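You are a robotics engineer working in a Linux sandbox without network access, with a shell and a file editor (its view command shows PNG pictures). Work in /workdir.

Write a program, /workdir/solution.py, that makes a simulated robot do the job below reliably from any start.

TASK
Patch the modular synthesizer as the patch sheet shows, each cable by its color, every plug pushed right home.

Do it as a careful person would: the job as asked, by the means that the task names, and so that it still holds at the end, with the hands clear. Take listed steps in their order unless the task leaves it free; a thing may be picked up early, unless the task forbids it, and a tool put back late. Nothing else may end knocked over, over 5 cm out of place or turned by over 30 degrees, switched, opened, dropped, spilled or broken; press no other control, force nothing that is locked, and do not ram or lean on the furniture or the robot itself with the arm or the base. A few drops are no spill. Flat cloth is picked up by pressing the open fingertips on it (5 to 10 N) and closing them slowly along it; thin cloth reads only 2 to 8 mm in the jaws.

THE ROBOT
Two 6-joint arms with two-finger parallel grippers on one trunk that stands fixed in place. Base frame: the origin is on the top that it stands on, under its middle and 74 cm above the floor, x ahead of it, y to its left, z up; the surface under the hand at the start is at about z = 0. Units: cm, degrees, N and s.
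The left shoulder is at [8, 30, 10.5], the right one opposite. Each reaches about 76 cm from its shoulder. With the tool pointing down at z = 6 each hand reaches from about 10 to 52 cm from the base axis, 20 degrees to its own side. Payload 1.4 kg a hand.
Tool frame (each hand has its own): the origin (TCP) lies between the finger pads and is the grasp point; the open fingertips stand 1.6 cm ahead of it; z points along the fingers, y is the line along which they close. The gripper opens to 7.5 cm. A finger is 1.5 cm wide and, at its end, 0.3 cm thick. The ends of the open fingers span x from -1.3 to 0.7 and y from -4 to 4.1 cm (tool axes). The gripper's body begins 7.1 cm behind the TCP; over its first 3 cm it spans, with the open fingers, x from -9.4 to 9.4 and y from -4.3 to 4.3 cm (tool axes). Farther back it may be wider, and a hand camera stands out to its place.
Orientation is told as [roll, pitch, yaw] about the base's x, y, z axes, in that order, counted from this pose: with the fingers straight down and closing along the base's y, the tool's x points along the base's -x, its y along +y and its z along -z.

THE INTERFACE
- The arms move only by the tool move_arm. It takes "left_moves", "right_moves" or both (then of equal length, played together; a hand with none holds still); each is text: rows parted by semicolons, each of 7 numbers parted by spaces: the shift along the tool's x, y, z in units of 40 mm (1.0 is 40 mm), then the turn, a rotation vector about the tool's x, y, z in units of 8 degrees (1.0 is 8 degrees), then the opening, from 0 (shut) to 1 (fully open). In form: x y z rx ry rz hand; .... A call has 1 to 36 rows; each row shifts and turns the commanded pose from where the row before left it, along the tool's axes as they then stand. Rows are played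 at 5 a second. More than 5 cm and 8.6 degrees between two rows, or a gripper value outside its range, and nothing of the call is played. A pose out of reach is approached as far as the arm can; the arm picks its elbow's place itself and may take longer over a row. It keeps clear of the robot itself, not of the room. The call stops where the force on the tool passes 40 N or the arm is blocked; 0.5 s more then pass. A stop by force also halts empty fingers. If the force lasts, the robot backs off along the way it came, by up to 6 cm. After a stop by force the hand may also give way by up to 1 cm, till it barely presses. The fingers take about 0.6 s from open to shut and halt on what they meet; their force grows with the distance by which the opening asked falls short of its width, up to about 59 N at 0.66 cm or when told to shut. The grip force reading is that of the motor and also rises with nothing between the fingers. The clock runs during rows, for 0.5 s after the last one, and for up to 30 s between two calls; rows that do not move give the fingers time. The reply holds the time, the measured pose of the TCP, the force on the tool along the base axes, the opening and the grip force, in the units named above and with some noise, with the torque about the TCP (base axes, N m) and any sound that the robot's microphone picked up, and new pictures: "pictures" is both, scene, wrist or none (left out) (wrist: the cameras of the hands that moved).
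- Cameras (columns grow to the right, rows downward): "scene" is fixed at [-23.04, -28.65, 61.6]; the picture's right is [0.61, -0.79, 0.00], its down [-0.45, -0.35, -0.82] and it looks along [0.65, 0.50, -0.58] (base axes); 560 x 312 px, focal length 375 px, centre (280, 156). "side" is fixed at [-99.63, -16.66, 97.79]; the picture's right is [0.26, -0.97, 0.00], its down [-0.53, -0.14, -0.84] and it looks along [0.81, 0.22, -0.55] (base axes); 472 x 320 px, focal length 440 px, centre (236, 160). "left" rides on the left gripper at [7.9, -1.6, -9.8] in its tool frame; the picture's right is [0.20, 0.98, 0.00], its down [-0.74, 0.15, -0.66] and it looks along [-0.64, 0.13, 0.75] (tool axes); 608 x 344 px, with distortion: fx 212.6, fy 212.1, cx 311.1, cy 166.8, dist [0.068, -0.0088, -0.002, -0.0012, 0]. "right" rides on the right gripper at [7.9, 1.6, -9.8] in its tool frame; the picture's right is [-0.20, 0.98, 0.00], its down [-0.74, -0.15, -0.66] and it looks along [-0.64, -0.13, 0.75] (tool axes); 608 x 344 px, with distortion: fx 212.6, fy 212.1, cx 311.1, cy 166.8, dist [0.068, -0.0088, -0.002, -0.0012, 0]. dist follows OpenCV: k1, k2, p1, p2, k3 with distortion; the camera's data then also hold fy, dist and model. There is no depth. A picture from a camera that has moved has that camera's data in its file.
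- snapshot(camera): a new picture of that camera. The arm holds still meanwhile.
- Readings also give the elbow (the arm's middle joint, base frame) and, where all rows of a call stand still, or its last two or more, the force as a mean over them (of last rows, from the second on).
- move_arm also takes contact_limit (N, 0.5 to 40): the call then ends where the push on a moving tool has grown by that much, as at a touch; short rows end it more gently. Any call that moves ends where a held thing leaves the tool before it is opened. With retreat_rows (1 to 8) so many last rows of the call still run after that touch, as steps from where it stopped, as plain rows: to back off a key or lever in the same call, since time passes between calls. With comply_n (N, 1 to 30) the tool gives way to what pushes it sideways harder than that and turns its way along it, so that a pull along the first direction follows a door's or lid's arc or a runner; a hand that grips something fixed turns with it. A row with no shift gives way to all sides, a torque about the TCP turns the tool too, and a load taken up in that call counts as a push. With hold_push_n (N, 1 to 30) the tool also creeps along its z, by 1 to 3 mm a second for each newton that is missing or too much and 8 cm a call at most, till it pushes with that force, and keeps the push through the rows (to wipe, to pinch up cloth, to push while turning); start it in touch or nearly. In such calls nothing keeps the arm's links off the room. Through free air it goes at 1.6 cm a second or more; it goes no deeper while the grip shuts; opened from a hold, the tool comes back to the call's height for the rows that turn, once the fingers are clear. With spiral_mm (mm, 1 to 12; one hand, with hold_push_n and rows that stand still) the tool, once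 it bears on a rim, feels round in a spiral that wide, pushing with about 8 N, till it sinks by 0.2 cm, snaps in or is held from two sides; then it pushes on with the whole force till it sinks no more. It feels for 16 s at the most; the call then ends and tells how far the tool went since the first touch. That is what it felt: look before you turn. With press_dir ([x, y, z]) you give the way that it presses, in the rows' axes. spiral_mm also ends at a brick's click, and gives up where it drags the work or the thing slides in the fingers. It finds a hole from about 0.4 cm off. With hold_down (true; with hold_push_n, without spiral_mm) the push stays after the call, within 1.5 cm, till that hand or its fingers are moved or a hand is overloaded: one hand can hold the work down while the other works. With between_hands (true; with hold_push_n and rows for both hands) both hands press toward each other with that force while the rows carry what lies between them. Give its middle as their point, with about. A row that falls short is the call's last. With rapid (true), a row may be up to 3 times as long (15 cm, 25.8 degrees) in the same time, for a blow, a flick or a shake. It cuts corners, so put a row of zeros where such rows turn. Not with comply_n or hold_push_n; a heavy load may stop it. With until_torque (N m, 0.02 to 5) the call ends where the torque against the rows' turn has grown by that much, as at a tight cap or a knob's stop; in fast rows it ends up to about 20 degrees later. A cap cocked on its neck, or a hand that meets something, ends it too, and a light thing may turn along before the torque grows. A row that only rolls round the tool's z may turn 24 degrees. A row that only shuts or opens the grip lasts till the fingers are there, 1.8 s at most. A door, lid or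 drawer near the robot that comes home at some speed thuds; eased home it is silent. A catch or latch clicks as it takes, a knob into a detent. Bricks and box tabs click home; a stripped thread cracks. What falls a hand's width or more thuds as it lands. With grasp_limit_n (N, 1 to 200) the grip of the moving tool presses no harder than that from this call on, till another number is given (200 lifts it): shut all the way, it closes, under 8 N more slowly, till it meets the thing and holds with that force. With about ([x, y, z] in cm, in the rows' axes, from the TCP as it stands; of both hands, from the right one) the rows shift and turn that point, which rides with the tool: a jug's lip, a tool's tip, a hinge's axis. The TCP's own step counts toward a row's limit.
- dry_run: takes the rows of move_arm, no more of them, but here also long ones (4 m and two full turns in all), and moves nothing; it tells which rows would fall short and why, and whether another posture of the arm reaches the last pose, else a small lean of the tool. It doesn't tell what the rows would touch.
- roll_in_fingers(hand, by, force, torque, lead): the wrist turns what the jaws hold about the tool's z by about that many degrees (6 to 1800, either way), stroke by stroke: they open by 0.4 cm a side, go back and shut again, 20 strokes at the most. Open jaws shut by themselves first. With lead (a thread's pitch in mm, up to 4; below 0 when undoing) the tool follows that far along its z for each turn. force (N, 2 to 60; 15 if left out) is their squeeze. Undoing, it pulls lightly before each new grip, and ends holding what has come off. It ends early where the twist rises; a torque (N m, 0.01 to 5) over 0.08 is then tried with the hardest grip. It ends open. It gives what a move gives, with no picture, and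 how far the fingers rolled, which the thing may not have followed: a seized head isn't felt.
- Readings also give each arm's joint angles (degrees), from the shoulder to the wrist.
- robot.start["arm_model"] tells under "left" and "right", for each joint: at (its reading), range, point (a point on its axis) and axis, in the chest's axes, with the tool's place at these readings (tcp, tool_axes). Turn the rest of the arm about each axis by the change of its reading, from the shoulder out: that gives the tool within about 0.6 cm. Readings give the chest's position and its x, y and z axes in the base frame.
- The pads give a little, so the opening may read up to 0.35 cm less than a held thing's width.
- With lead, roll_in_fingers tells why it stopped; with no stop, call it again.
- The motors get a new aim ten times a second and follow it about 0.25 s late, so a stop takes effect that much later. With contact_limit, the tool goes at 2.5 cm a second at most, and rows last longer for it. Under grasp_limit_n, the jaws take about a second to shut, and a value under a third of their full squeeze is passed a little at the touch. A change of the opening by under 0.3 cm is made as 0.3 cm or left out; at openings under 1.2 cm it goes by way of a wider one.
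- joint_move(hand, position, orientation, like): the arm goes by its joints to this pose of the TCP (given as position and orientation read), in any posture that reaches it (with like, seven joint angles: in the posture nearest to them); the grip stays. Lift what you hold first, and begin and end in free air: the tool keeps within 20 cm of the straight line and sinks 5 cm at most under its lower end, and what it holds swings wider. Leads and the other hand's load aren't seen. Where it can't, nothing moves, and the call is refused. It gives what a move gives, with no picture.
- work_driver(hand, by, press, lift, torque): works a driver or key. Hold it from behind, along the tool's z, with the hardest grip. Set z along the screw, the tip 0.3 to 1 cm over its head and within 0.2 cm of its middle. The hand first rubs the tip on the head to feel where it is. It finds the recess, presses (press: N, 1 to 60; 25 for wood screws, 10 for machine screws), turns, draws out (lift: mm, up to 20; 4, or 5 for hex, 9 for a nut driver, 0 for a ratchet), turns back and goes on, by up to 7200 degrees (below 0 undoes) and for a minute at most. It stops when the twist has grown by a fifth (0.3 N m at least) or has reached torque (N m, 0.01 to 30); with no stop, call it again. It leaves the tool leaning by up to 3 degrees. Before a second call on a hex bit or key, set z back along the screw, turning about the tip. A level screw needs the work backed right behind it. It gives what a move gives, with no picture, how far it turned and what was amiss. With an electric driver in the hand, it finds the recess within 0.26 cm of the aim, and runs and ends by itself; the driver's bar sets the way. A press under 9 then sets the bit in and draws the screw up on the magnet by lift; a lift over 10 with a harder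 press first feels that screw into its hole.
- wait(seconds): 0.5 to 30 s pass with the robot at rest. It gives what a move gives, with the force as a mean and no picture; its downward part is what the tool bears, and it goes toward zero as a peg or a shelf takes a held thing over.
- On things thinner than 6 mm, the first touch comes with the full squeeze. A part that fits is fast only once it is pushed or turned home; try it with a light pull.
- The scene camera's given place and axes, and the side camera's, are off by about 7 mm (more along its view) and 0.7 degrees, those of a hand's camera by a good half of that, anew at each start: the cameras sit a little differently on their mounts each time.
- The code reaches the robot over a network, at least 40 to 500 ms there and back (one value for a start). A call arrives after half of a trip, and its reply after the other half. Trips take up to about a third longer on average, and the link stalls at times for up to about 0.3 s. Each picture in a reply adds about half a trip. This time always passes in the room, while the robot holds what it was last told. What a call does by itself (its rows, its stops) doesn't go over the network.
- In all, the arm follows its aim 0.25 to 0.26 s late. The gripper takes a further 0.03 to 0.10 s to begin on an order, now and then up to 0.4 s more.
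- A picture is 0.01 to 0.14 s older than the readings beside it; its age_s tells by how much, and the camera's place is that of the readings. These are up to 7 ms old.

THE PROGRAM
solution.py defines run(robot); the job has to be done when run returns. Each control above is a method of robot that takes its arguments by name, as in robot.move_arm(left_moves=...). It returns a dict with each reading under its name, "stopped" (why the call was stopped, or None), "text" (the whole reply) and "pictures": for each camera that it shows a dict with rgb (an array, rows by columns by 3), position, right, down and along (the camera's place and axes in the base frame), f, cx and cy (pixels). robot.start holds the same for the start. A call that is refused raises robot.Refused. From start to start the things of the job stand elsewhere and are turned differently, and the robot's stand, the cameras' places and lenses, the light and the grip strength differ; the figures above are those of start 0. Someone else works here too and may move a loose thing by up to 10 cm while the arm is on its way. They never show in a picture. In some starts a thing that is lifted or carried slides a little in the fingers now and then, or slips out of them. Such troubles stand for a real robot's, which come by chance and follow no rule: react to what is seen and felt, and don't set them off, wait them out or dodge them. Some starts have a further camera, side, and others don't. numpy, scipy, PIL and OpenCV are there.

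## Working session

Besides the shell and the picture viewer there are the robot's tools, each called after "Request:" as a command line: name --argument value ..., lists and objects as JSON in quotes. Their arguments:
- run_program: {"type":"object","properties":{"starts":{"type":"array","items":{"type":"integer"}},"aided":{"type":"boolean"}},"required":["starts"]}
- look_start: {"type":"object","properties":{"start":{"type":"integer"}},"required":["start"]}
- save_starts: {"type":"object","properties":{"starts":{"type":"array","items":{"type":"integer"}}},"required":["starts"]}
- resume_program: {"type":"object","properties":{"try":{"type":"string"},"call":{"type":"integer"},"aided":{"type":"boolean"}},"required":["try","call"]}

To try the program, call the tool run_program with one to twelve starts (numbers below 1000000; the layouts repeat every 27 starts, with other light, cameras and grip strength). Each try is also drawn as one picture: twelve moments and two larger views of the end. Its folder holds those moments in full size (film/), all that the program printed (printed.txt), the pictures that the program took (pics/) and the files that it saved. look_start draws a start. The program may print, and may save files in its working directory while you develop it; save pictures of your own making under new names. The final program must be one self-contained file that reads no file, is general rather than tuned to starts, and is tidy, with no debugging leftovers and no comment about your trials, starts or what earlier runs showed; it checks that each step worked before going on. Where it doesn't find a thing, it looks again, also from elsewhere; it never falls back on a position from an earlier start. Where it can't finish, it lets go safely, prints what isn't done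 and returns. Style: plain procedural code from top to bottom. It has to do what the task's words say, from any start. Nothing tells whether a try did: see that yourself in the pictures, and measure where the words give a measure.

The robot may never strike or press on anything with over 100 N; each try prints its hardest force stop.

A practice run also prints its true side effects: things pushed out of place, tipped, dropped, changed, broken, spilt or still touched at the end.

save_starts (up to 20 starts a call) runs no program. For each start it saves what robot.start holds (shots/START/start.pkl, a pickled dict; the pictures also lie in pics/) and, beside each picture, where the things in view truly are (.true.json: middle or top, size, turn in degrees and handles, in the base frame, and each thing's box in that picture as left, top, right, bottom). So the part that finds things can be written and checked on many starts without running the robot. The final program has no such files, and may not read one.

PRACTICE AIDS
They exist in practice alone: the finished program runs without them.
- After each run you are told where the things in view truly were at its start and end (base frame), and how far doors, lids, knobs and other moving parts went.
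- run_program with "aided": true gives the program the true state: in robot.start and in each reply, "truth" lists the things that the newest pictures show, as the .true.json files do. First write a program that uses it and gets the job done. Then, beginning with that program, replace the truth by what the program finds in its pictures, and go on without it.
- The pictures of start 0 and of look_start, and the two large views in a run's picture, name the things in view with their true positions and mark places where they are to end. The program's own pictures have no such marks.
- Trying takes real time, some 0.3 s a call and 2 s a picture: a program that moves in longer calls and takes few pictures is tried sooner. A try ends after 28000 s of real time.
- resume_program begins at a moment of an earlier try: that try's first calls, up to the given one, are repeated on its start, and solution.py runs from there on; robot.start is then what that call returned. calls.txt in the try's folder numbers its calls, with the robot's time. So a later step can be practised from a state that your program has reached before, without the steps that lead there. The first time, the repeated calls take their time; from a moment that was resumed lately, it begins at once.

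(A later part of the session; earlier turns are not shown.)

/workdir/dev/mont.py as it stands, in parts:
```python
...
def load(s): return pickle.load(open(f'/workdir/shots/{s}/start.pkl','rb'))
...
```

View /workdir/view/lay0.png

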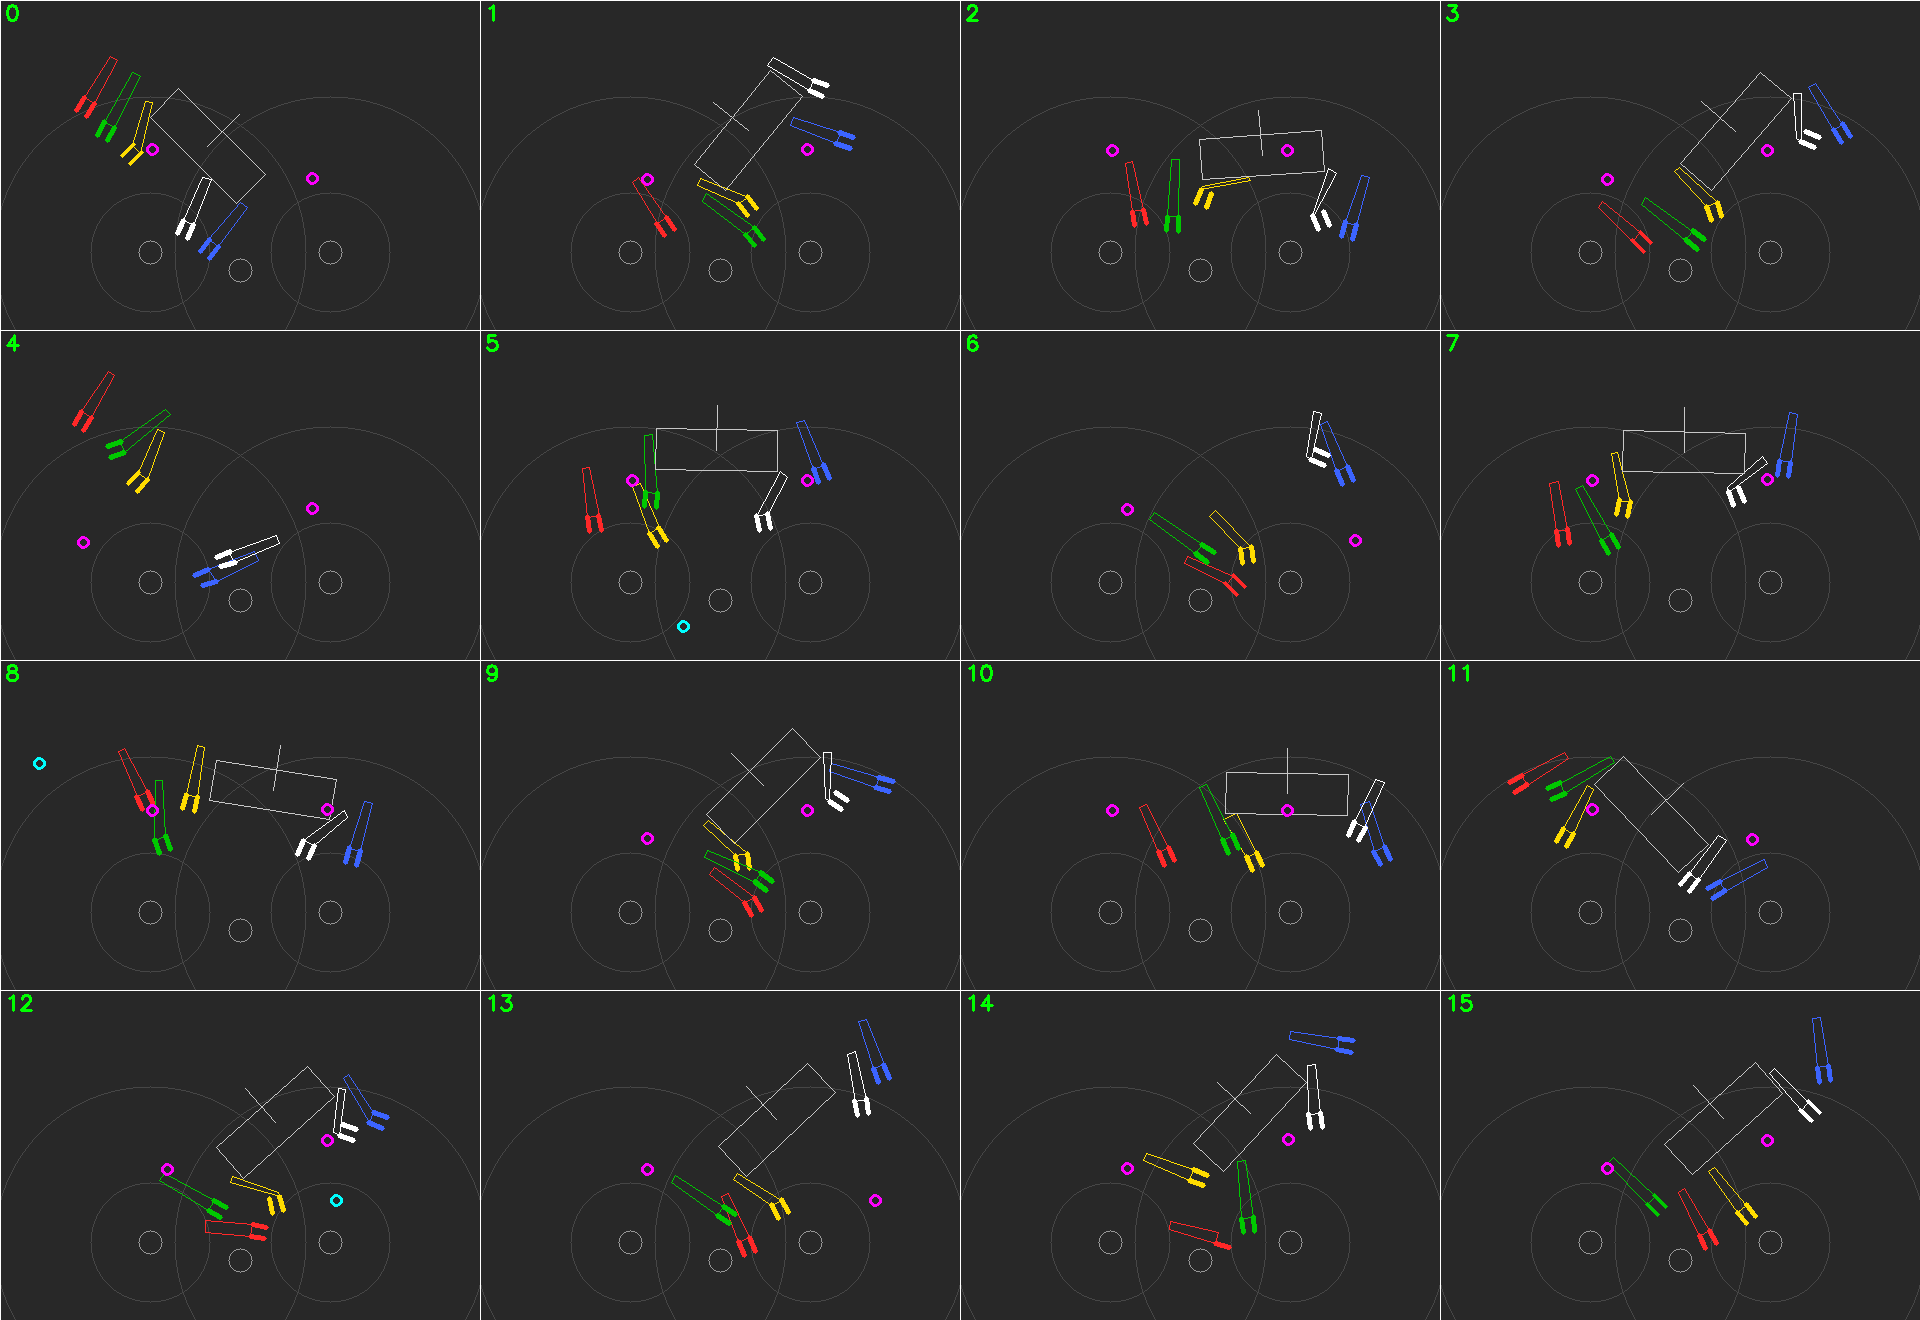

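View /workdir/view/lay1.png

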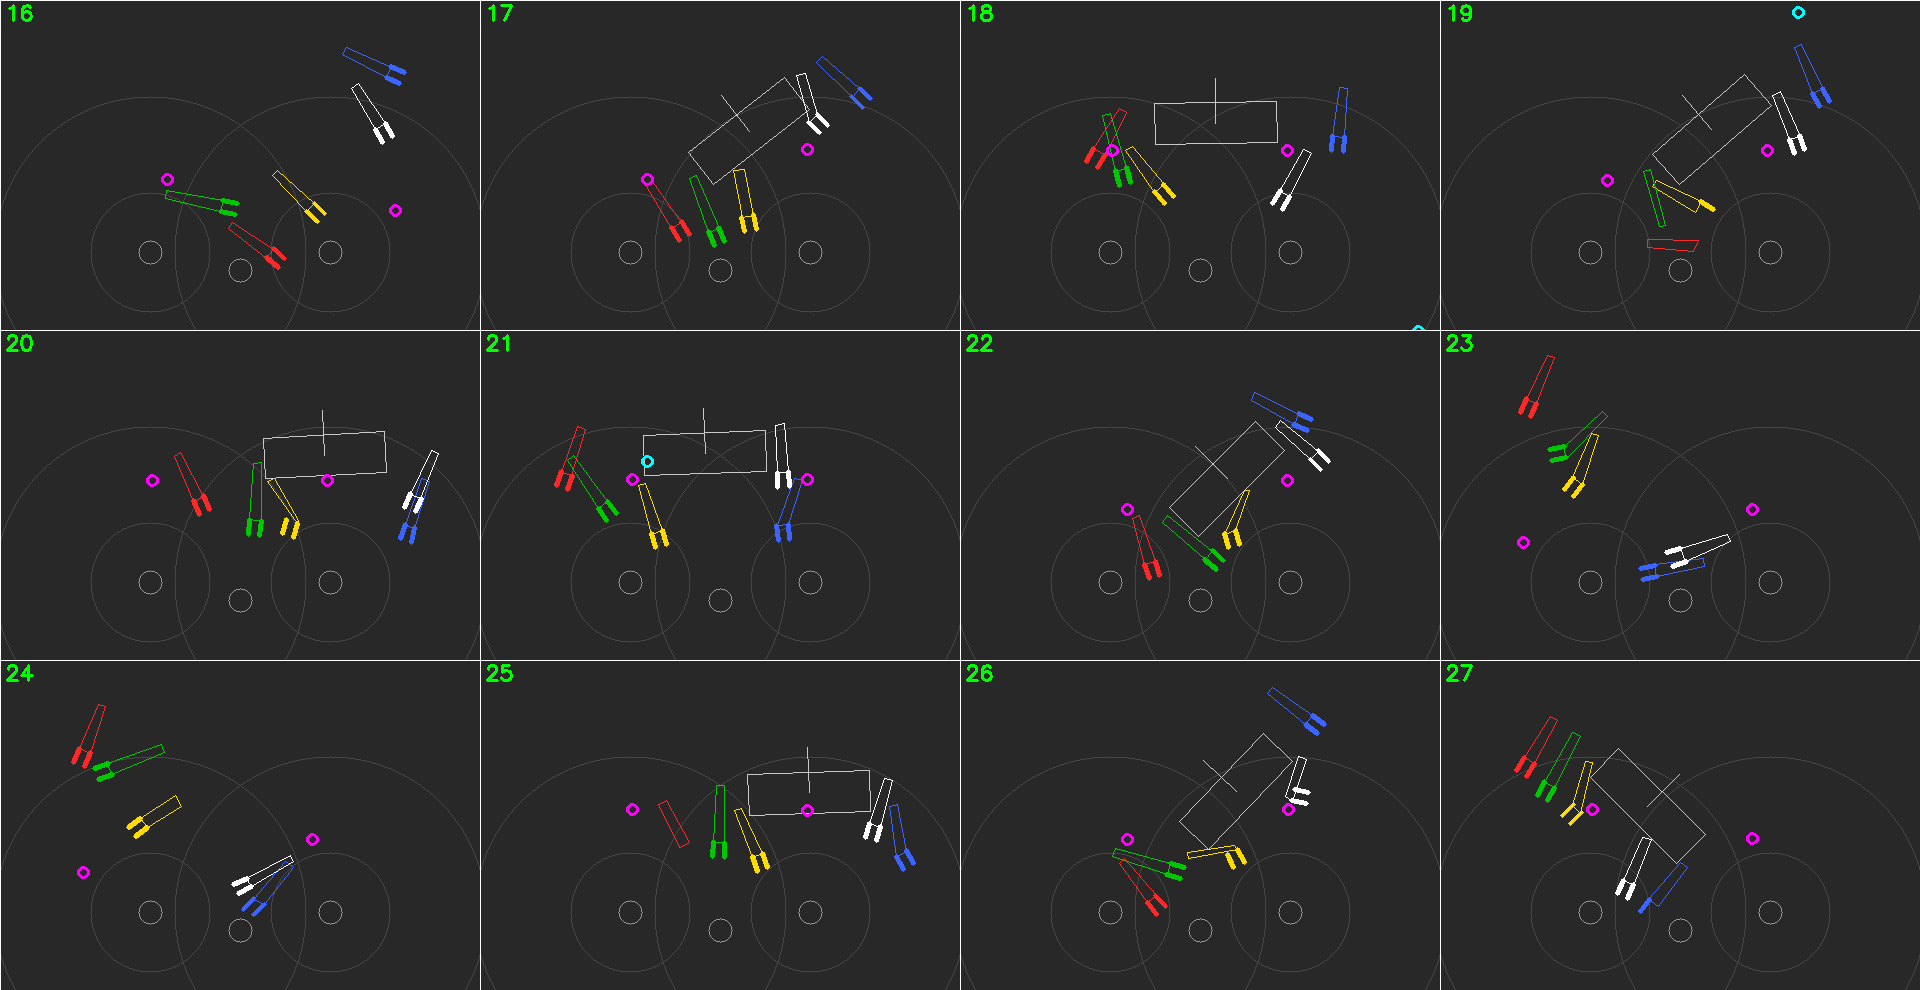

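View /workdir/view/z.png

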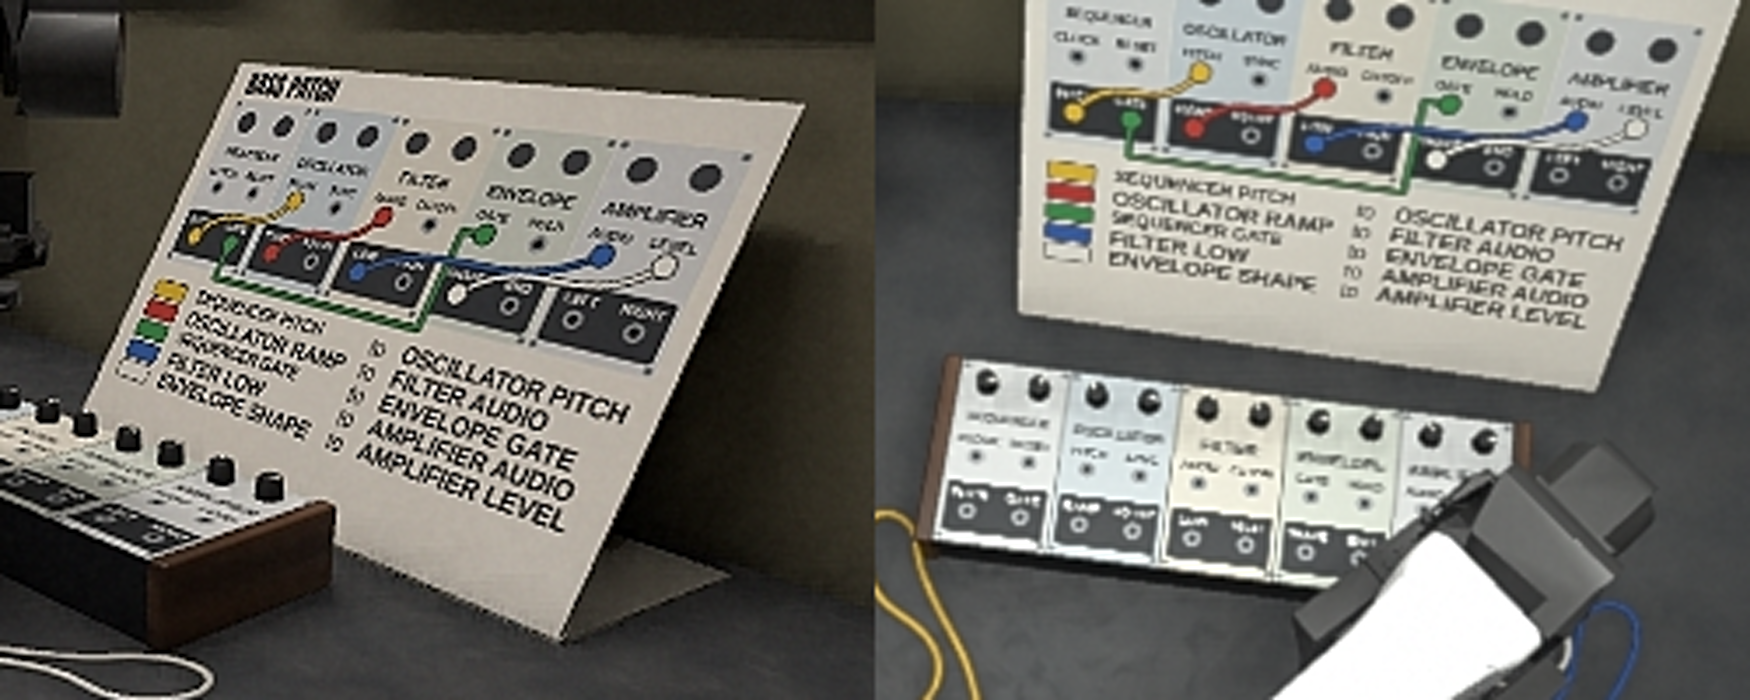

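```bash
cd /workdir; cat > dev/kin.py <<'E'
import numpy as np, math
from scipy.spatial.transform import Rotation as Rot
R0=np.diag([-1.,1,-1])
SIDE={'left':1,'right':-1}
LO=np.array([-148,-88,2,-88,2,-118.]); HI=np.array([148,118,175,88,178,118.])
def unit(v): v=np.asarray(v,float); return v/np.linalg.norm(v)
def rot(axis,deg): return Rot.from_rotvec(unit(axis)*np.radians(deg)).as_matrix()
def from_rpy(o): return Rot.from_euler('xyz',o,degrees=True).as_matrix()@R0
def to_rpy(R): return Rot.from_matrix(R@R0).as_euler('xyz',degrees=True)
def fk(hand,q):
    """q: own convention (yaw ccw, shoulder, elbow, pitch, side(0=straight), roll)"""
    Rz=rot([0,0,1],q[0]); p=np.array([6,30*SIDE[hand],10.5])+Rz@[2,0,0]
    pts=[p]
    R=Rz@rot([0,1,0],q[1]); p=p+R@[0,0,26.4]; pts.append(p)
    R=R@rot([0,1,0],q[2]); p=p+R@[-6,0,24.5]; pts.append(p)
    R=R@rot([0,1,0],q[3]); p=p+R@[0,0,7.4]; pts.append(p)
    R=R@rot([1,0,0],q[4])@rot([0,0,1],q[5]); p=p+R@[4.4,0,16.63]; pts.append(p)
    return p,R,pts
def ik(hand,p,R):
    w=p-R@[4.4,0,16.63]-[6,30*SIDE[hand],10.5]
    yaw=math.atan2(w[1],w[0]); c,s=math.cos(yaw),math.sin(yaw)
    M=np.array([[c,s,0],[-s,c,0],[0,0,1]])@R
    side=math.asin(max(-1,min(1,-M[1,2]))); tot=math.atan2(M[0,2],M[2,2])%(2*math.pi)
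    roll=math.atan2(M[1,0],M[1,1])
    r=math.hypot(w[0],w[1])-2-7.4*math.sin(tot); h=w[2]-7.4*math.cos(tot)
    a,b=26.4,math.hypot(6,24.5)
    ce=(r*r+h*h-a*a-b*b)/(2*a*b)
    if abs(ce)>1: return None
    e=math.acos(ce); sh=math.atan2(r,h)-math.atan2(b*math.sin(e),a+b*math.cos(e))
    el=e+math.atan2(6,24.5)
    return np.degrees([yaw,sh,el,tot-sh-el,side,roll])
QLO=np.array([-148,-88,16,-88,-88,-118.]); QHI=np.array([148,118,175,88,88,118.])
def margin(q): return -99 if q is None else min((q-QLO).min(),(QHI-q).min())
if __name__=='__main__':
    from mont import load
    for s in (0,4,13):
        st=load(s)
        for h in SIDE:
            p=np.array(st[h+'_position']);R=from_rpy(st[h+'_orientation']); q=ik(h,p,R)
            print(h,q.round(1),st[h+'_joint angles'],(fk(h,q)[0]-p).round(3))
    # grasp map: camera on top (B): tilt beta toward tip
    print('rows r, cols azimuth of tip (0 = away from base); max feasible tilt toward tip, option B (tip = tool +x)')
    azs=range(0,181,15); print('   ',*[f'{a:4d}' for a in azs])
    for sg in (1,-1):
      for r in range(10,70,5):
        row=[]
        for az in azs:
            t=np.array([math.cos(math.radians(az)),math.sin(math.radians(az)),0]); best=None
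            for beta in range(40,-41,-5):
                b=math.radians(beta); z=t*math.sin(b)+np.array([0,0,-math.cos(b)]); x=sg*(t*math.cos(b)+np.array([0,0,math.sin(b)]))
                R=np.c_[x,np.cross(z,x),z]
                if margin(ik('left',np.array([6+r,30,1.]),R))>3: best=beta;break
            row.append('   .' if best is None else f'{best:4d}')
        print(f'{r:3d}',*row)
      print('option A')
    print('insertion z=8: rows r, cols azimuth of tool z; feasible tilt range (camera below / camera above)')
    for sg in (1,-1):
      for r in range(25,75,5):
        row=[]
        for az in range(0,136,15):
            t=np.array([math.cos(math.radians(az)),math.sin(math.radians(az)),0]); ok=[]
            for beta in range(0,91,5):
                b=math.radians(beta); z=t*math.sin(b)+np.array([0,0,-math.cos(b)]); x=-sg*(t*math.cos(b)+np.array([0,0,math.sin(b)]))
                R=np.c_[x,np.cross(z,x),z]
                if margin(ik('left',np.array([6+r,30,9.]),R))>3: ok.append(beta)
            row.append('    . ' if not ok else f'{ok[0]:3d}-{ok[-1]:2d}')
        print(f'{r:3d}',*row)
      print()
E
cd dev; python3 kin.py
```

```text
left [-0.6 25.  74.5 80.1  1.2 -1.1] [0.6, 25.0, 0.0, 74.5, 80.1, 88.8, 1.1] [-0.  0. -0.]
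right [  9.9 -21.3 111.2  60.4  -3.    9.9] [9.9, -21.3, 0.0, 111.2, 60.4, 87.0, 9.9] [-0.  0. -0.]
left [51.7  3.6 98.  79.4 -0.2 50.9] [-51.7, 3.6, 0.0, 98.0, 79.4, 90.1, -50.9] [-0.  0. -0.]
right [  9.8 -21.3 111.1  60.6  -2.6   9.9] [9.8, -21.3, 0.0, 111.2, 60.5, 87.4, 10.0] [ 0.  0. -0.]
left [ -9.9 -21.4 111.5  60.4   2.9  -9.9] [9.8, -21.4, 0.0, 111.5, 60.4, 87.0, 9.9] [-0.  0.  0.]
right [-50.5   3.9 101.5  75.9   0.  -49.6] [-50.5, 4.0, 0.0, 101.4, 75.9, 90.1, -49.6] [-0.  0. -0.]
rows r, cols azimuth of tip (0 = away from base); max feasible tilt toward tip, option B (tip = tool +x)
       0   15   30   45   60   75   90  105  120  135  150  165  180
 10    .   40   40   40   40   40   40   40   40   40   40   40   40
 15    .    .   40   40   40   40   40   40   40   40   40   40   40
 20    .    .   40   40   40   40   40   40   40   40   40   40   40
 25    .    .    .   40   40   40   40   40   40   40   40   35   35
 30    .    .    .   40   40   40   40   40   40   35   30   25   25
 35    .    .    .    .   40   40   40   40   35   25   20   20   20
 40    .    .    .    .   40   40   40   40   25   15   10   10   10
 45    .    .    .    .   40   40   40   20   10    5    0    0    0
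 50    .    .    .    .   40   40   20   -5   -5  -10  -10  -10  -10
 55    .    .    .    .   40    .    .    .  -30  -25  -25  -20  -20
 60    .    .    .    .   40    .    .    .    .  -40  -35  -35  -35
 65    .    .    .    .    .    .    .    .    .    .    .    .    .
option A
 10   35   40   40   40   40   35   25   20   10    0  -10  -15    .
 15   40   40   40   40   40   40   30   20    5   -5  -20    .    .
 20   40   40   40   40   40   40   35   20    5  -15  -40    .    .
 25   40   40   40   40   40   40   40   25    5  -25    .    .    .
 30   40   40   40   40   40   40   40   25    5  -35    .    .    .
 35   40   40   40   40   40   40   40   30    0    .    .    .    .
 40   40   40   40   40   40   40   40   30    0    .    .    .    .
 45   40   40   40   40   40   40   40   30    0    .    .    .    .
 50   40   40   40   40   40   40   30   10   -5    .    .    .    .
 55   40   40   40   40   40    .    .    .  -10    .    .    .    .
 60   40   40   40   40    .    .    .    .  -40    .    .    .    .
 65    .    .    .    .    .    .    .    .    .    .    .    .    .
option A
insertion z=8: rows r, cols azimuth of tool z; feasible tilt range (camera below / camera above)
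 25   0-70   0-70   0-80   0-85   0-75   0-55   0-40   0-25   0- 5     . 
 30   0-75   0-75   0-85   0-90   0-80   0-65   0-45   0-25   0- 5     . 
 35   0-85   0-90   0-90   0-90   0-85   0-70   0-45   0-30   0- 0     . 
 40   0-90   0-90   0-90   0-90   0-90   0-75   0-40   0-20   0- 0     . 
 45  10-90  10-90  10-90  10-90   5-90   5-75   0-10   0- 5   0- 0     . 
 50  15-90  15-90  20-90  20-90  25-90  40-70     .      .      .      . 
 55  30-90  30-90  30-90  35-90  45-90     .      .      .      .      . 
 60  40-90  40-90  45-90  50-90  65-90     .      .      .      .      . 
 65  50-90  50-90  55-90  65-90  80-90     .      .      .      .      . 
 70  60-90  65-90  70-90  80-90     .      .      .      .      .      . 

 25     .      .      .   25-80   0-85   0-75   0-60   0-40   0-30   0-25
 30     .      .      .   35-60   0-85   0-75   0-55   0-35   0-25   0-15
 35     .      .      .      .    0-85   0-75   0-50   0-30   0-15   0-10
 40     .      .      .      .    0-75   0-75   0-45   0-15   0- 5   0- 0
 45     .      .      .      .    0-70   0-75   0-15     .      .      . 
 50     .      .      .      .   10-65  25-75     .      .      .      . 
 55     .      .      .      .   25-60     .      .      .      .      . 
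 60     .      .      .      .   50-55     .      .      .      .      . 
 65     .      .      .      .      .      .      .      .      .      . 
 70     .      .      .      .      .      .      .      .      .      . 
```

```bash
cd /workdir; cat > dev/base.py <<'E'
import numpy as np, math, pickle, os, time
from scipy.spatial.transform import Rotation as Rot
E
sed -n '3,/^def margin/p' dev/kin.py >> dev/base.py
cat >> dev/base.py <<'E'
class G: pass
S=G()
def pose(h,r=None):
    r=r or S.last
    return np.array(r[h+'_position'],float),from_rpy(r[h+'_orientation'])
def init(robot):
    S.robot=robot; S.last=robot.start; S.cmd={h:pose(h) for h in SIDE}; S.open={h:min(1,robot.start[h+'_grip_width']/7.49) for h in SIDE}; S.log=[]
def rows_for(h,poses,op):
    p,R=S.cmd[h]; out=[]
    for p2,R2 in poses:
        d=R.T@(p2-p)/4; w=Rot.from_matrix(R.T@R2).as_rotvec(degrees=True)/8
        out.append(' '.join(f'{v:.4f}' for v in [*d,*w,op])); p,R=p2,R2
    S.cmd[h]=(p,R); return out
def line(a,b,step=2.5,turn=6):
    w=Rot.from_matrix(a[1].T@b[1]).as_rotvec()
    n=max(1,math.ceil(np.linalg.norm(b[0]-a[0])/step),math.ceil(np.degrees(np.linalg.norm(w))/turn))
    return [(a[0]+(b[0]-a[0])*i/n,a[1]@Rot.from_rotvec(w*i/n).as_matrix()) for i in range(1,n+1)]
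def jline(h,a,b,step=2.5,turn=6):
    qa,qb=ik(h,*a),ik(h,*b)
    for n in range(1,200):
        P=[a]+[fk(h,qa+(qb-qa)*i/n)[:2] for i in range(1,n+1)]
        if all(len(line(P[i],P[i+1],step,turn))==1 for i in range(n)): return P[1:]
def keep(tag,r):
    S.last=r; S.log.append((tag,{h:S.cmd[h] for h in SIDE},dict(r)))
def play(h,poses,op=None,tag='',**kw):
    if op is not None: S.open[h]=op
    rows=rows_for(h,poses,S.open[h]); t=time.time()
    for i in range(0,len(rows),36):
        k=dict(kw)
        if i+36<len(rows): k.pop('pictures',None)
        r=S.robot.move_arm(**{h+'_moves':'; '.join(rows[i:i+36])},**k); keep(tag,r)
        if r['stopped']: break
    p,R=pose(h)
    print(tag,h,'t',r['clock'],'err',(p-S.cmd[h][0]).round(2),Rot.from_matrix(R@S.cmd[h][1].T).as_rotvec(degrees=True).round(1),'p',p,'F',r[h+'_contact_force'],'w',r[h+'_grip_width'],r[h+'_grip_force'],r['stopped'] or '',f'{time.time()-t:.1f}s')
    return r
def go(h,p,R,j=False,step=2.5,turn=6,**kw):
    b=(np.array(p,float),R)
    if margin(ik(h,*b))<0: print('UNREACHABLE',ik(h,*b))
    return play(h,jline(h,S.cmd[h],b,step,turn) if j else line(S.cmd[h],b,step,turn),**kw)
def snap(cam,tag=''):
    r=S.robot.snapshot(camera=cam); S.log.append((tag,dict(S.cmd),dict(r))); return r
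def tool(az,tilt,roll=0):
    """fingers tilted from straight down toward azimuth az; roll 0: camera on the under side"""
    return rot([0,0,1],az)@rot([0,1,0],-tilt)@R0@rot([0,0,1],roll)
def dump(): pickle.dump(S.log,open('log.pkl','wb'))
E
cat > dev/e1.py <<'E'
def run(robot):
    init(robot); print(os.getcwd(), os.path.exists('/workdir/dev/base.py'), os.cpu_count())
    print(robot.start.get('truth'))
    L,Rt='left','right'
    go(L,[36,25,22],tool(0,0),tag='up')
    go(L,[44,12,16],tool(-10,5),pictures='wrist',tag='syn1')
    print(S.last['text'])
    go(L,[44,12,16],tool(-10,5),tag='same')
    go(L,[44,12,16],tool(-10,5),tag='same')
    go(L,[47,3,12],tool(-20,5),pictures='wrist',tag='syn2',op=0)
    go(L,[47,10,10],tool(0,5),pictures='wrist',tag='syn3',op=0.16)
    go(L,[44,4,22],tool(-20,30),pictures='wrist',tag='sheet',op=1)
    go(L,[42,8,11],tool(-20,55),pictures='wrist',tag='low')
    go(L,[35,15,22],tool(-20,10),tag='back')
    go(L,[30,5,20],tool(0,0),tag='show',op=0.16)
    go(Rt,[30,-25,22],tool(0,0),tag='r up')
    go(Rt,[30,-12,22],tool(70,35),pictures='wrist',tag='r look',j=True)
    go(L,[30,5,20],tool(-80,0),tag='show2',j=True)
    snap('right','r look2')
    go(L,[30,5,20],tool(-80,0),tag='show3',op=1)
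    snap('right','r look3')
    go(Rt,[26,-16,15],tool(0,0),tag='r plugs',j=True,pictures='wrist')
    go(Rt,[27,-16,5],tool(0,0),tag='r plugs',pictures='wrist')
    dump()
E
cat dev/base.py dev/e1.py > solution.py
```

```text
(no output)
```

Request:
run_program --starts '[5]' --aided true

```text
start 5: the program ran to its end; ended at 35 s after 18 calls; force stops 0; side effects: none; picture: runs/003_start5/film.png
truly, at the start (base frame, cm): yellow patch cable middle [31.2, 25.2, 0.3]; yellow plug middle [20.1, 22.3, 0.6], turned -58.0 degrees; yellow plug middle [22.1, 19.1, 0.6], turned -58.0 degrees; red patch cable middle [36.6, 43.5, 0.3]; red plug middle [25.3, 43.8, 0.6], turned -82.0 degrees; red plug middle [25.8, 40.0, 0.6], turned -82.0 degrees; green patch cable middle [46.0, 23.5, 0.3]; green plug middle [33.6, 24.9, 0.6], turned -95.0 degrees; green plug middle [33.3, 21.1, 0.6], turned -95.0 degrees; blue patch cable middle [52.5, -29.5, 0.3]; blue plug middle [41.4, -32.0, 0.6], turned -67.0 degrees; blue plug middle [42.9, -35.5, 0.6], turned -67.0 degrees; white patch cable middle [36.1, -17.3, 0.3]; white plug middle [25.7, -12.7, 0.6], turned -80.0 degrees; white plug middle [26.4, -16.4, 0.6], turned -80.0 degrees; modular synthesizer middle [49.9, 1.1, 3.2], turned -91.0 degrees
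truly, at the end (base frame, cm): yellow patch cable middle [31.2, 25.2, 0.3]; yellow plug middle [20.1, 22.3, 0.6], turned -58.0 degrees; yellow plug middle [22.1, 19.1, 0.6], turned -58.0 degrees; red patch cable middle [36.6, 43.5, 0.3]; red plug middle [25.3, 43.8, 0.6], turned -82.0 degrees; red plug middle [25.8, 40.0, 0.6], turned -82.0 degrees; green patch cable middle [46.0, 23.5, 0.3]; green plug middle [33.6, 24.9, 0.6], turned -95.0 degrees; green plug middle [33.3, 21.1, 0.6], turned -95.0 degrees; blue patch cable middle [52.5, -29.5, 0.3]; blue plug middle [41.4, -32.0, 0.6], turned -67.0 degrees; blue plug middle [42.9, -35.5, 0.6], turned -67.0 degrees; white patch cable middle [36.1, -17.3, 0.3]; white plug middle [25.7, -12.7, 0.6], turned -80.0 degrees; white plug middle [26.4, -16.4, 0.6], turned -80.0 degrees; modular synthesizer middle [49.9, 1.1, 3.2], turned -91.0 degrees
5
right_grip_force: 0.1
right_joint angles: [0.6, 25.4, 0.0, 73.8, 81.0, 88.9, 1.2]
right_elbow: [19.31, -29.81, 34.3]
left joints allow a turn about the tool's z of: [130.0, -110.0]
chest position: [-0.02, -0.02, 10.5]
chest axes: [[1.0, 0.0, 0.0], [0.0, 1.0, 0.0], [0.0, 0.0, 1.0]]
UNREACHABLE None
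same left t 4.9 err [ 2.67  1.76 -5.22] [-2.1 -2.7 -0.3] p [46.67 13.76 10.78] F [-7.2, 3.7, -3.1] w 7.5 0.1  0.5s
UNREACHABLE None
same left t 5.9 err [ 2.67  1.75 -5.21] [-2.1 -2.7 -0.3] p [46.67 13.75 10.79] F [-7.0, 2.9, -4.0] w 7.5 0.1  0.5s
UNREACHABLE None
syn2 left t 7.4 err [ 4.67  4.66 -2.38] [ -7.  -11.5   5.2] p [51.67  7.66  9.62] F [-9.1, 3.3, -4.8] w 0.0 45.5  1.1s
UNREACHABLE [-24.4764416   58.98279003  20.86864515  95.59592479  -2.06941684
 -24.39417295]
syn3 left t 9.2 err [-1.    6.57 -5.06] [-0.1  3.4  3.6] p [46.   16.57  4.94] F [7.1, -2.0, 1.6] w 1.2 0.0  1.5s
sheet left t 11.3 err [ 0.1   6.3  -4.43] [-1.   2.1  6.1] p [44.1  10.3  17.57] F [5.3, -2.3, 3.4] w 7.5 0.0  1.5s
low left t 13.3 err [-1.36  6.19 -5.81] [1.2 5.4 5.1] p [40.64 14.19  5.19] F [2.5, -3.0, -0.2] w 7.5 0.0  1.3s
UNREACHABLE [-27.03904244  17.63925941  60.84111737  91.59348986  -1.21933647
  -6.93315232]
back left t 15.9 err [-0.02  5.36 -3.86] [-0.9 -3.8  6.2] p [34.98 20.36 18.14] F [-4.6, 0.1, -2.5] w 7.5 0.0  1.5s
UNREACHABLE [-41.35687179  29.2496269   49.92175984 100.82861326  -0.
 -41.35687179]
show left t 17.7 err [ 0.41  5.58 -4.01] [-0.7 -1.8  3.3] p [30.41 10.58 15.99] F [-2.9, 2.8, -3.0] w 1.2 0.1  0.8s
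UNREACHABLE [ 9.9849602   7.42184522 74.57857    97.99958478 -0.          9.9849602 ]
r up right t 19.3 err [ 5.96 -2.21 -5.31] [ 1.1 -0.7  0.3] p [ 35.96 -27.21  16.69] F [3.9, -0.1, 2.0] w 7.5 0.1  0.8s
r look right t 22.9 err [ 4.97 -2.7  -5.36] [-1.   2.5 -2.6] p [ 34.97 -14.7   16.64] F [4.3, -0.2, 1.9] w 7.5 0.1  2.1s
UNREACHABLE [-49.82779853  31.15963985  46.90079147 101.93956868  -0.
  30.17220147]
show2 left t 26.7 err [ 0.27  5.29 -3.76] [-1.1 -1.5  7.7] p [30.27 10.29 16.24] F [-3.9, 3.6, -3.0] w 1.2 0.0  1.7s
UNREACHABLE [-49.82779853  31.15963985  46.90079147 101.93956868  -0.
  30.17220147]
show3 left t 28.6 err [ 0.37  5.29 -3.76] [-1.1 -1.6  6.4] p [30.37 10.29 16.24] F [-2.6, 3.9, -2.2] w 7.5 0.0  0.7s
r plugs right t 32.7 err [ 5.71 -1.7  -4.26] [ 2.9 -2.2  1.2] p [ 31.71 -17.7   10.74] F [0.2, 0.0, 1.6] w 7.5 0.1  2.0s
r plugs right t 34.6 err [ 4.39 -1.95 -3.31] [1.1 1.1 0.1] p [ 31.39 -17.95   1.69] F [0.4, 1.4, 14.9] w 7.47 0.1  1.3s
```

```bash
cd /workdir/runs/003_start5; ls . pics; head -c 5500 printed.txt | cut -c1-900; cat calls.txt | cut -c1-200
```

```text
.:
calls.txt
film
film.png
log.pkl
pics
printed.txt
solution.py

pics:
000_left.json
000_left.png
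000_right.json
000_right.png
000_scene.json
000_scene.png
000_side.json
000_side.png
002_left.json
002_left.png
006_left.json
006_left.png
007_left.json
007_left.png
008_left.json
008_left.png
010_left.json
010_left.png
015_right.json
015_right.png
018_right.json
018_right.png
021_right.json
021_right.png
022_right.json
022_right.png
023_right.json
023_right.png
/workdir/runs/003_start5 True 2
[{'name': 'yellow patch cable', 'centre': [31.2, 25.2, 0.3], 'corners': [[37.8, 29.2, 0.2], [22.1, 23.5, 0.6], [24.1, 20.3, 0.6], [38.9, 26.5, 0.2]], 'top_z': 0.6}, {'name': 'yellow plug', 'centre': [20.1, 22.3, 0.6], 'size': [1.2, 1.2, 5.1], 'yaw': -58.0, 'tilt': 90, 'foot_top_z': [0.0, 1.2]}, {'name': 'yellow plug', 'centre': [22.1, 19.1, 0.6], 'size': [1.2, 1.2, 5.1], 'yaw': -58.0, 'tilt': 90, 'foot_top_z': [0.0, 1.2]}, {'name': 'red patch cable', 'centre': [36.6, 43.5, 0.3], 'corners': [[43.7, 46.0, 0.2], [27.6, 44.1, 0.6], [28.1, 40.3, 0.6], [44.2, 43.5, 0.2]], 'top_z': 0.6}, {'name': 'red plug', 'centre': [25.3, 43.8, 0.6], 'size': [1.2, 1.2, 5.1], 'yaw': -82.0, 'tilt': 90, 'foot_top_z': [0.0, 1.2]}, {'name': 'red plug', 'centre': [25.8, 40.0, 0.6], 'size': [1.2, 1.2, 5.1], 'yaw': -82.0, 'tilt': 90, 'foot_top_z': [0.0, 1.2]}, {'name': 'green patch cable', 'centre': [46.0, 23.5, 0.3
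UNREACHABLE [ -8.26996159  22.58177003  54.93475109 102.48347888  -0.
  -8.26996159]
up left t 1.5 err [ 3.14  2.14 -7.37] [-1.  -1.1 -0.3] p [39.14 27.14 14.63] F [-0.6, 0.1, -2.8] w 7.5 0.1  0.7s
UNREACHABLE None
syn1 left t 3.7 err [ 2.47  1.83 -5.43] [-2.  -2.2 -0.5] p [46.47 13.83 10.57] F [-6.0, 1.5, -3.0] w 7.5 0.0  1.3s
clock: 3.7
left_position: [46.47, 13.83, 10.57]
left_orientation: [-1.6, -7.5, -10.3]
left_contact_force: [-6.0, 1.5, -3.0]
left_torque: [-0.03, -0.08, -0.04]
left_grip_width: 7.5
left_grip_force: 0.0
left_joint angles: [20.6, 43.0, 0.0, 49.1, 80.4, 89.7, 10.2]
left_elbow: [24.71, 23.01, 29.8]
right_position: [40.0, -29.22, 12.36]
right_orientation: [1.1, 0.2, -0.5]
right_contact_force: [-0.4, -0.5, 0.2]
right_torque: [0.01, -0.03, 0.01]
right_grip_width: 7.5
right_grip_force: 0.1
right_joint angles: [0.6, 25.4, 0.0, 73.8, 81.0, 88.9, 1.2]
right_elbow: [19.31, -29.81, 34.3]
left joints allow a turn about the tool's z of: [130.0, -110.0]
chest position: [-0.02, -0.02, 10.5]
chest axes: [[1.0, 0.0, 0.0], [0.0, 1.0, 0.0], [0.0, 0.0, 1.0]]
UNREACHABLE None
same left t 4.9 err [ 2.67  1.76 -5.22] [-2.1 -2.7 -0.3] p [46.67 13.76 10.78] F [-7.2, 3.7, -3.1] w 7.5 0.1  0.5s
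UNREACHABLE None
same left t 5.9 err [ 2.67  1.75 -5.21] [-2.1 -2.7 -0.3] p [46.67 13.75 10.79] F [-7.0, 2.9, -4.0] w 7.5 0.1  0.5s
UNREACHABLE None
syn2 left t 7.4 err [ 4.67  4.66 -2.38] [ -7.  -11.5   5.2] p [51.67  7.66  9.62] F [-9.1, 3.3, -4.8] w 0.0 45.5  1.1s
UNREACHABLE [-24.4764416   58.98279003  20.86864515  95.59592479  -2.06941684
 -24.39417295]
syn3 left t 9.2 err [-1.    6.57 -5.06] [-0.1  3.4  3.6] p [46.   16.57  4.94] F [7.1, -2.0, 1.6] w 1.2 0.0  1.5s
sheet left t 11.3 err [ 0.1   6.3  -4.43] [-1.   2.1  6.1] p [44.1  10.3  17.57] F [5.3, -2.3, 3.4] w 7.5 0.0  1.5s
low left t 13.3 err [-1.36  6.19 -5.81] [1.2 5.4 5.1] p [40.64 14.19  5.19] F [2.5, -3.0, -0.2] w 7.5 0.0  1.3s
UNREACHABLE [-27.03904244  17.63925941  60.84111737  91.59348986  -1.21933647
  -6.93315232]
back left t 15.9 err [-0.02  5.36 -3.86] [-0.9 -3.8  6.2] p [34.98 20.36 18.14] F [-4.6, 0.1, -2.5] w 7.5 0.0  1.5s
UNREACHABLE [-41.35687179  29.2496269   49.92175984 100.82861326  -0.
 -41.35687179]
show left t 17.7 err [ 0.41  5.58 -4.01] [-0.7 -1.8  3.3] p [30.41 10.58 15.99] F [-2.9, 2.8, -3.0] w 1.2 0.1  0.8s
UNREACHABLE [ 9.9849602   7.42184522 74.57857    97.99958478 -0.          9.9849602 ]
r up right t 19.3 err [ 5.96 -2.21 -5.31] [ 1.1 -0.7  0.3] p [ 35.96 -27.21  16.69] F [3.9, -0.1, 2.0] w 7.5 0.1  0.8s
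r look right t 22.9 err [ 4.97 -2.7  -5.36] [-1.   2.5 -2.6] p [ 34.97 -14.7   16.64] F [4.3, -0.2, 1.9] w 7.5 0.1  2.1s
UNREACHABLE [-49.82779853  31.15963985  46.90079147 101.93956868  -0.
  30.17220147]
show2 left t 26.7 err [ 0.27  5.29 -3.76] [-1.1 -1.5  7.7] p [30.27 10.29 16.24] F [-3.9, 3.6, -3.0] w 1.2 0.0  1.7s
UNREACHABLE [-49.82779853  31.15963985  46.90079147 101.93956868  -0.
  30.17220147]
show3 left t 28.6 err [ 0.37  5.29 -3.76] [-1.1 -1.6  6.4] p [30.37 10.29 16.24] F [-2.6, 3.9, -2.2] w 7.5 0.0  0.7s
r plugs right t 32.7 err [ 5.71 -1.7  -4.26] [ 2.9 -2.2  1.2] p [ 31.71 -17.7   10.74] F [0.2, 0.0, 1.6] w 7.5 0.1  2.0s
r plugs right t 34.6 err [ 4.39 -
1 1.5 s move_arm
2 3.7 s move_arm
3 4.9 s move_arm
4 5.9 s move_arm
5 7.4 s move_arm
6 9.2 s move_arm
7 11.3 s move_arm
8 13.3 s move_arm
9 15.9 s move_arm
10 17.7 s move_arm
11 19.3 s move_arm
12 22.9 s move_arm
13 26.7 s move_arm
14 27.0 s snapshot
15 28.6 s move_arm
16 28.9 s snapshot
17 32.7 s move_arm
18 34.6 s move_arm
```

```bash
cd /workdir; cat > dev/sheet.py <<'E'
import sys,cv2,numpy as np,glob
def montage(ims,cols,scale=1,labels=None):
    H=max(i.shape[0] for i in ims);W=max(i.shape[1] for i in ims); out=[]
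    for k,i in enumerate(ims):
        o=np.zeros((H,W,3),np.uint8);o[:i.shape[0],:i.shape[1]]=i
        if scale!=1:o=cv2.resize(o,None,fx=scale,fy=scale,interpolation=cv2.INTER_CUBIC if scale>1 else cv2.INTER_AREA)
        if labels: cv2.putText(o,str(labels[k]),(4,16),0,0.5,(0,255,0),1)
        out.append(o)
    while len(out)%cols: out.append(out[0]*0)
    return np.vstack([np.hstack(out[i:i+cols]) for i in range(0,len(out),cols)])
if __name__=='__main__':
    cols=int(sys.argv[1]);sc=float(sys.argv[2]);fs=sys.argv[3:]
    cv2.imwrite('/workdir/view/m.png',montage([cv2.imread(f) for f in fs],cols,sc,[f.split('/')[-1] for f in fs]))
E
python3 dev/sheet.py 3 1 $(ls runs/003_start5/pics/*.png | grep -v 000_)
```

```text
(no output)
```

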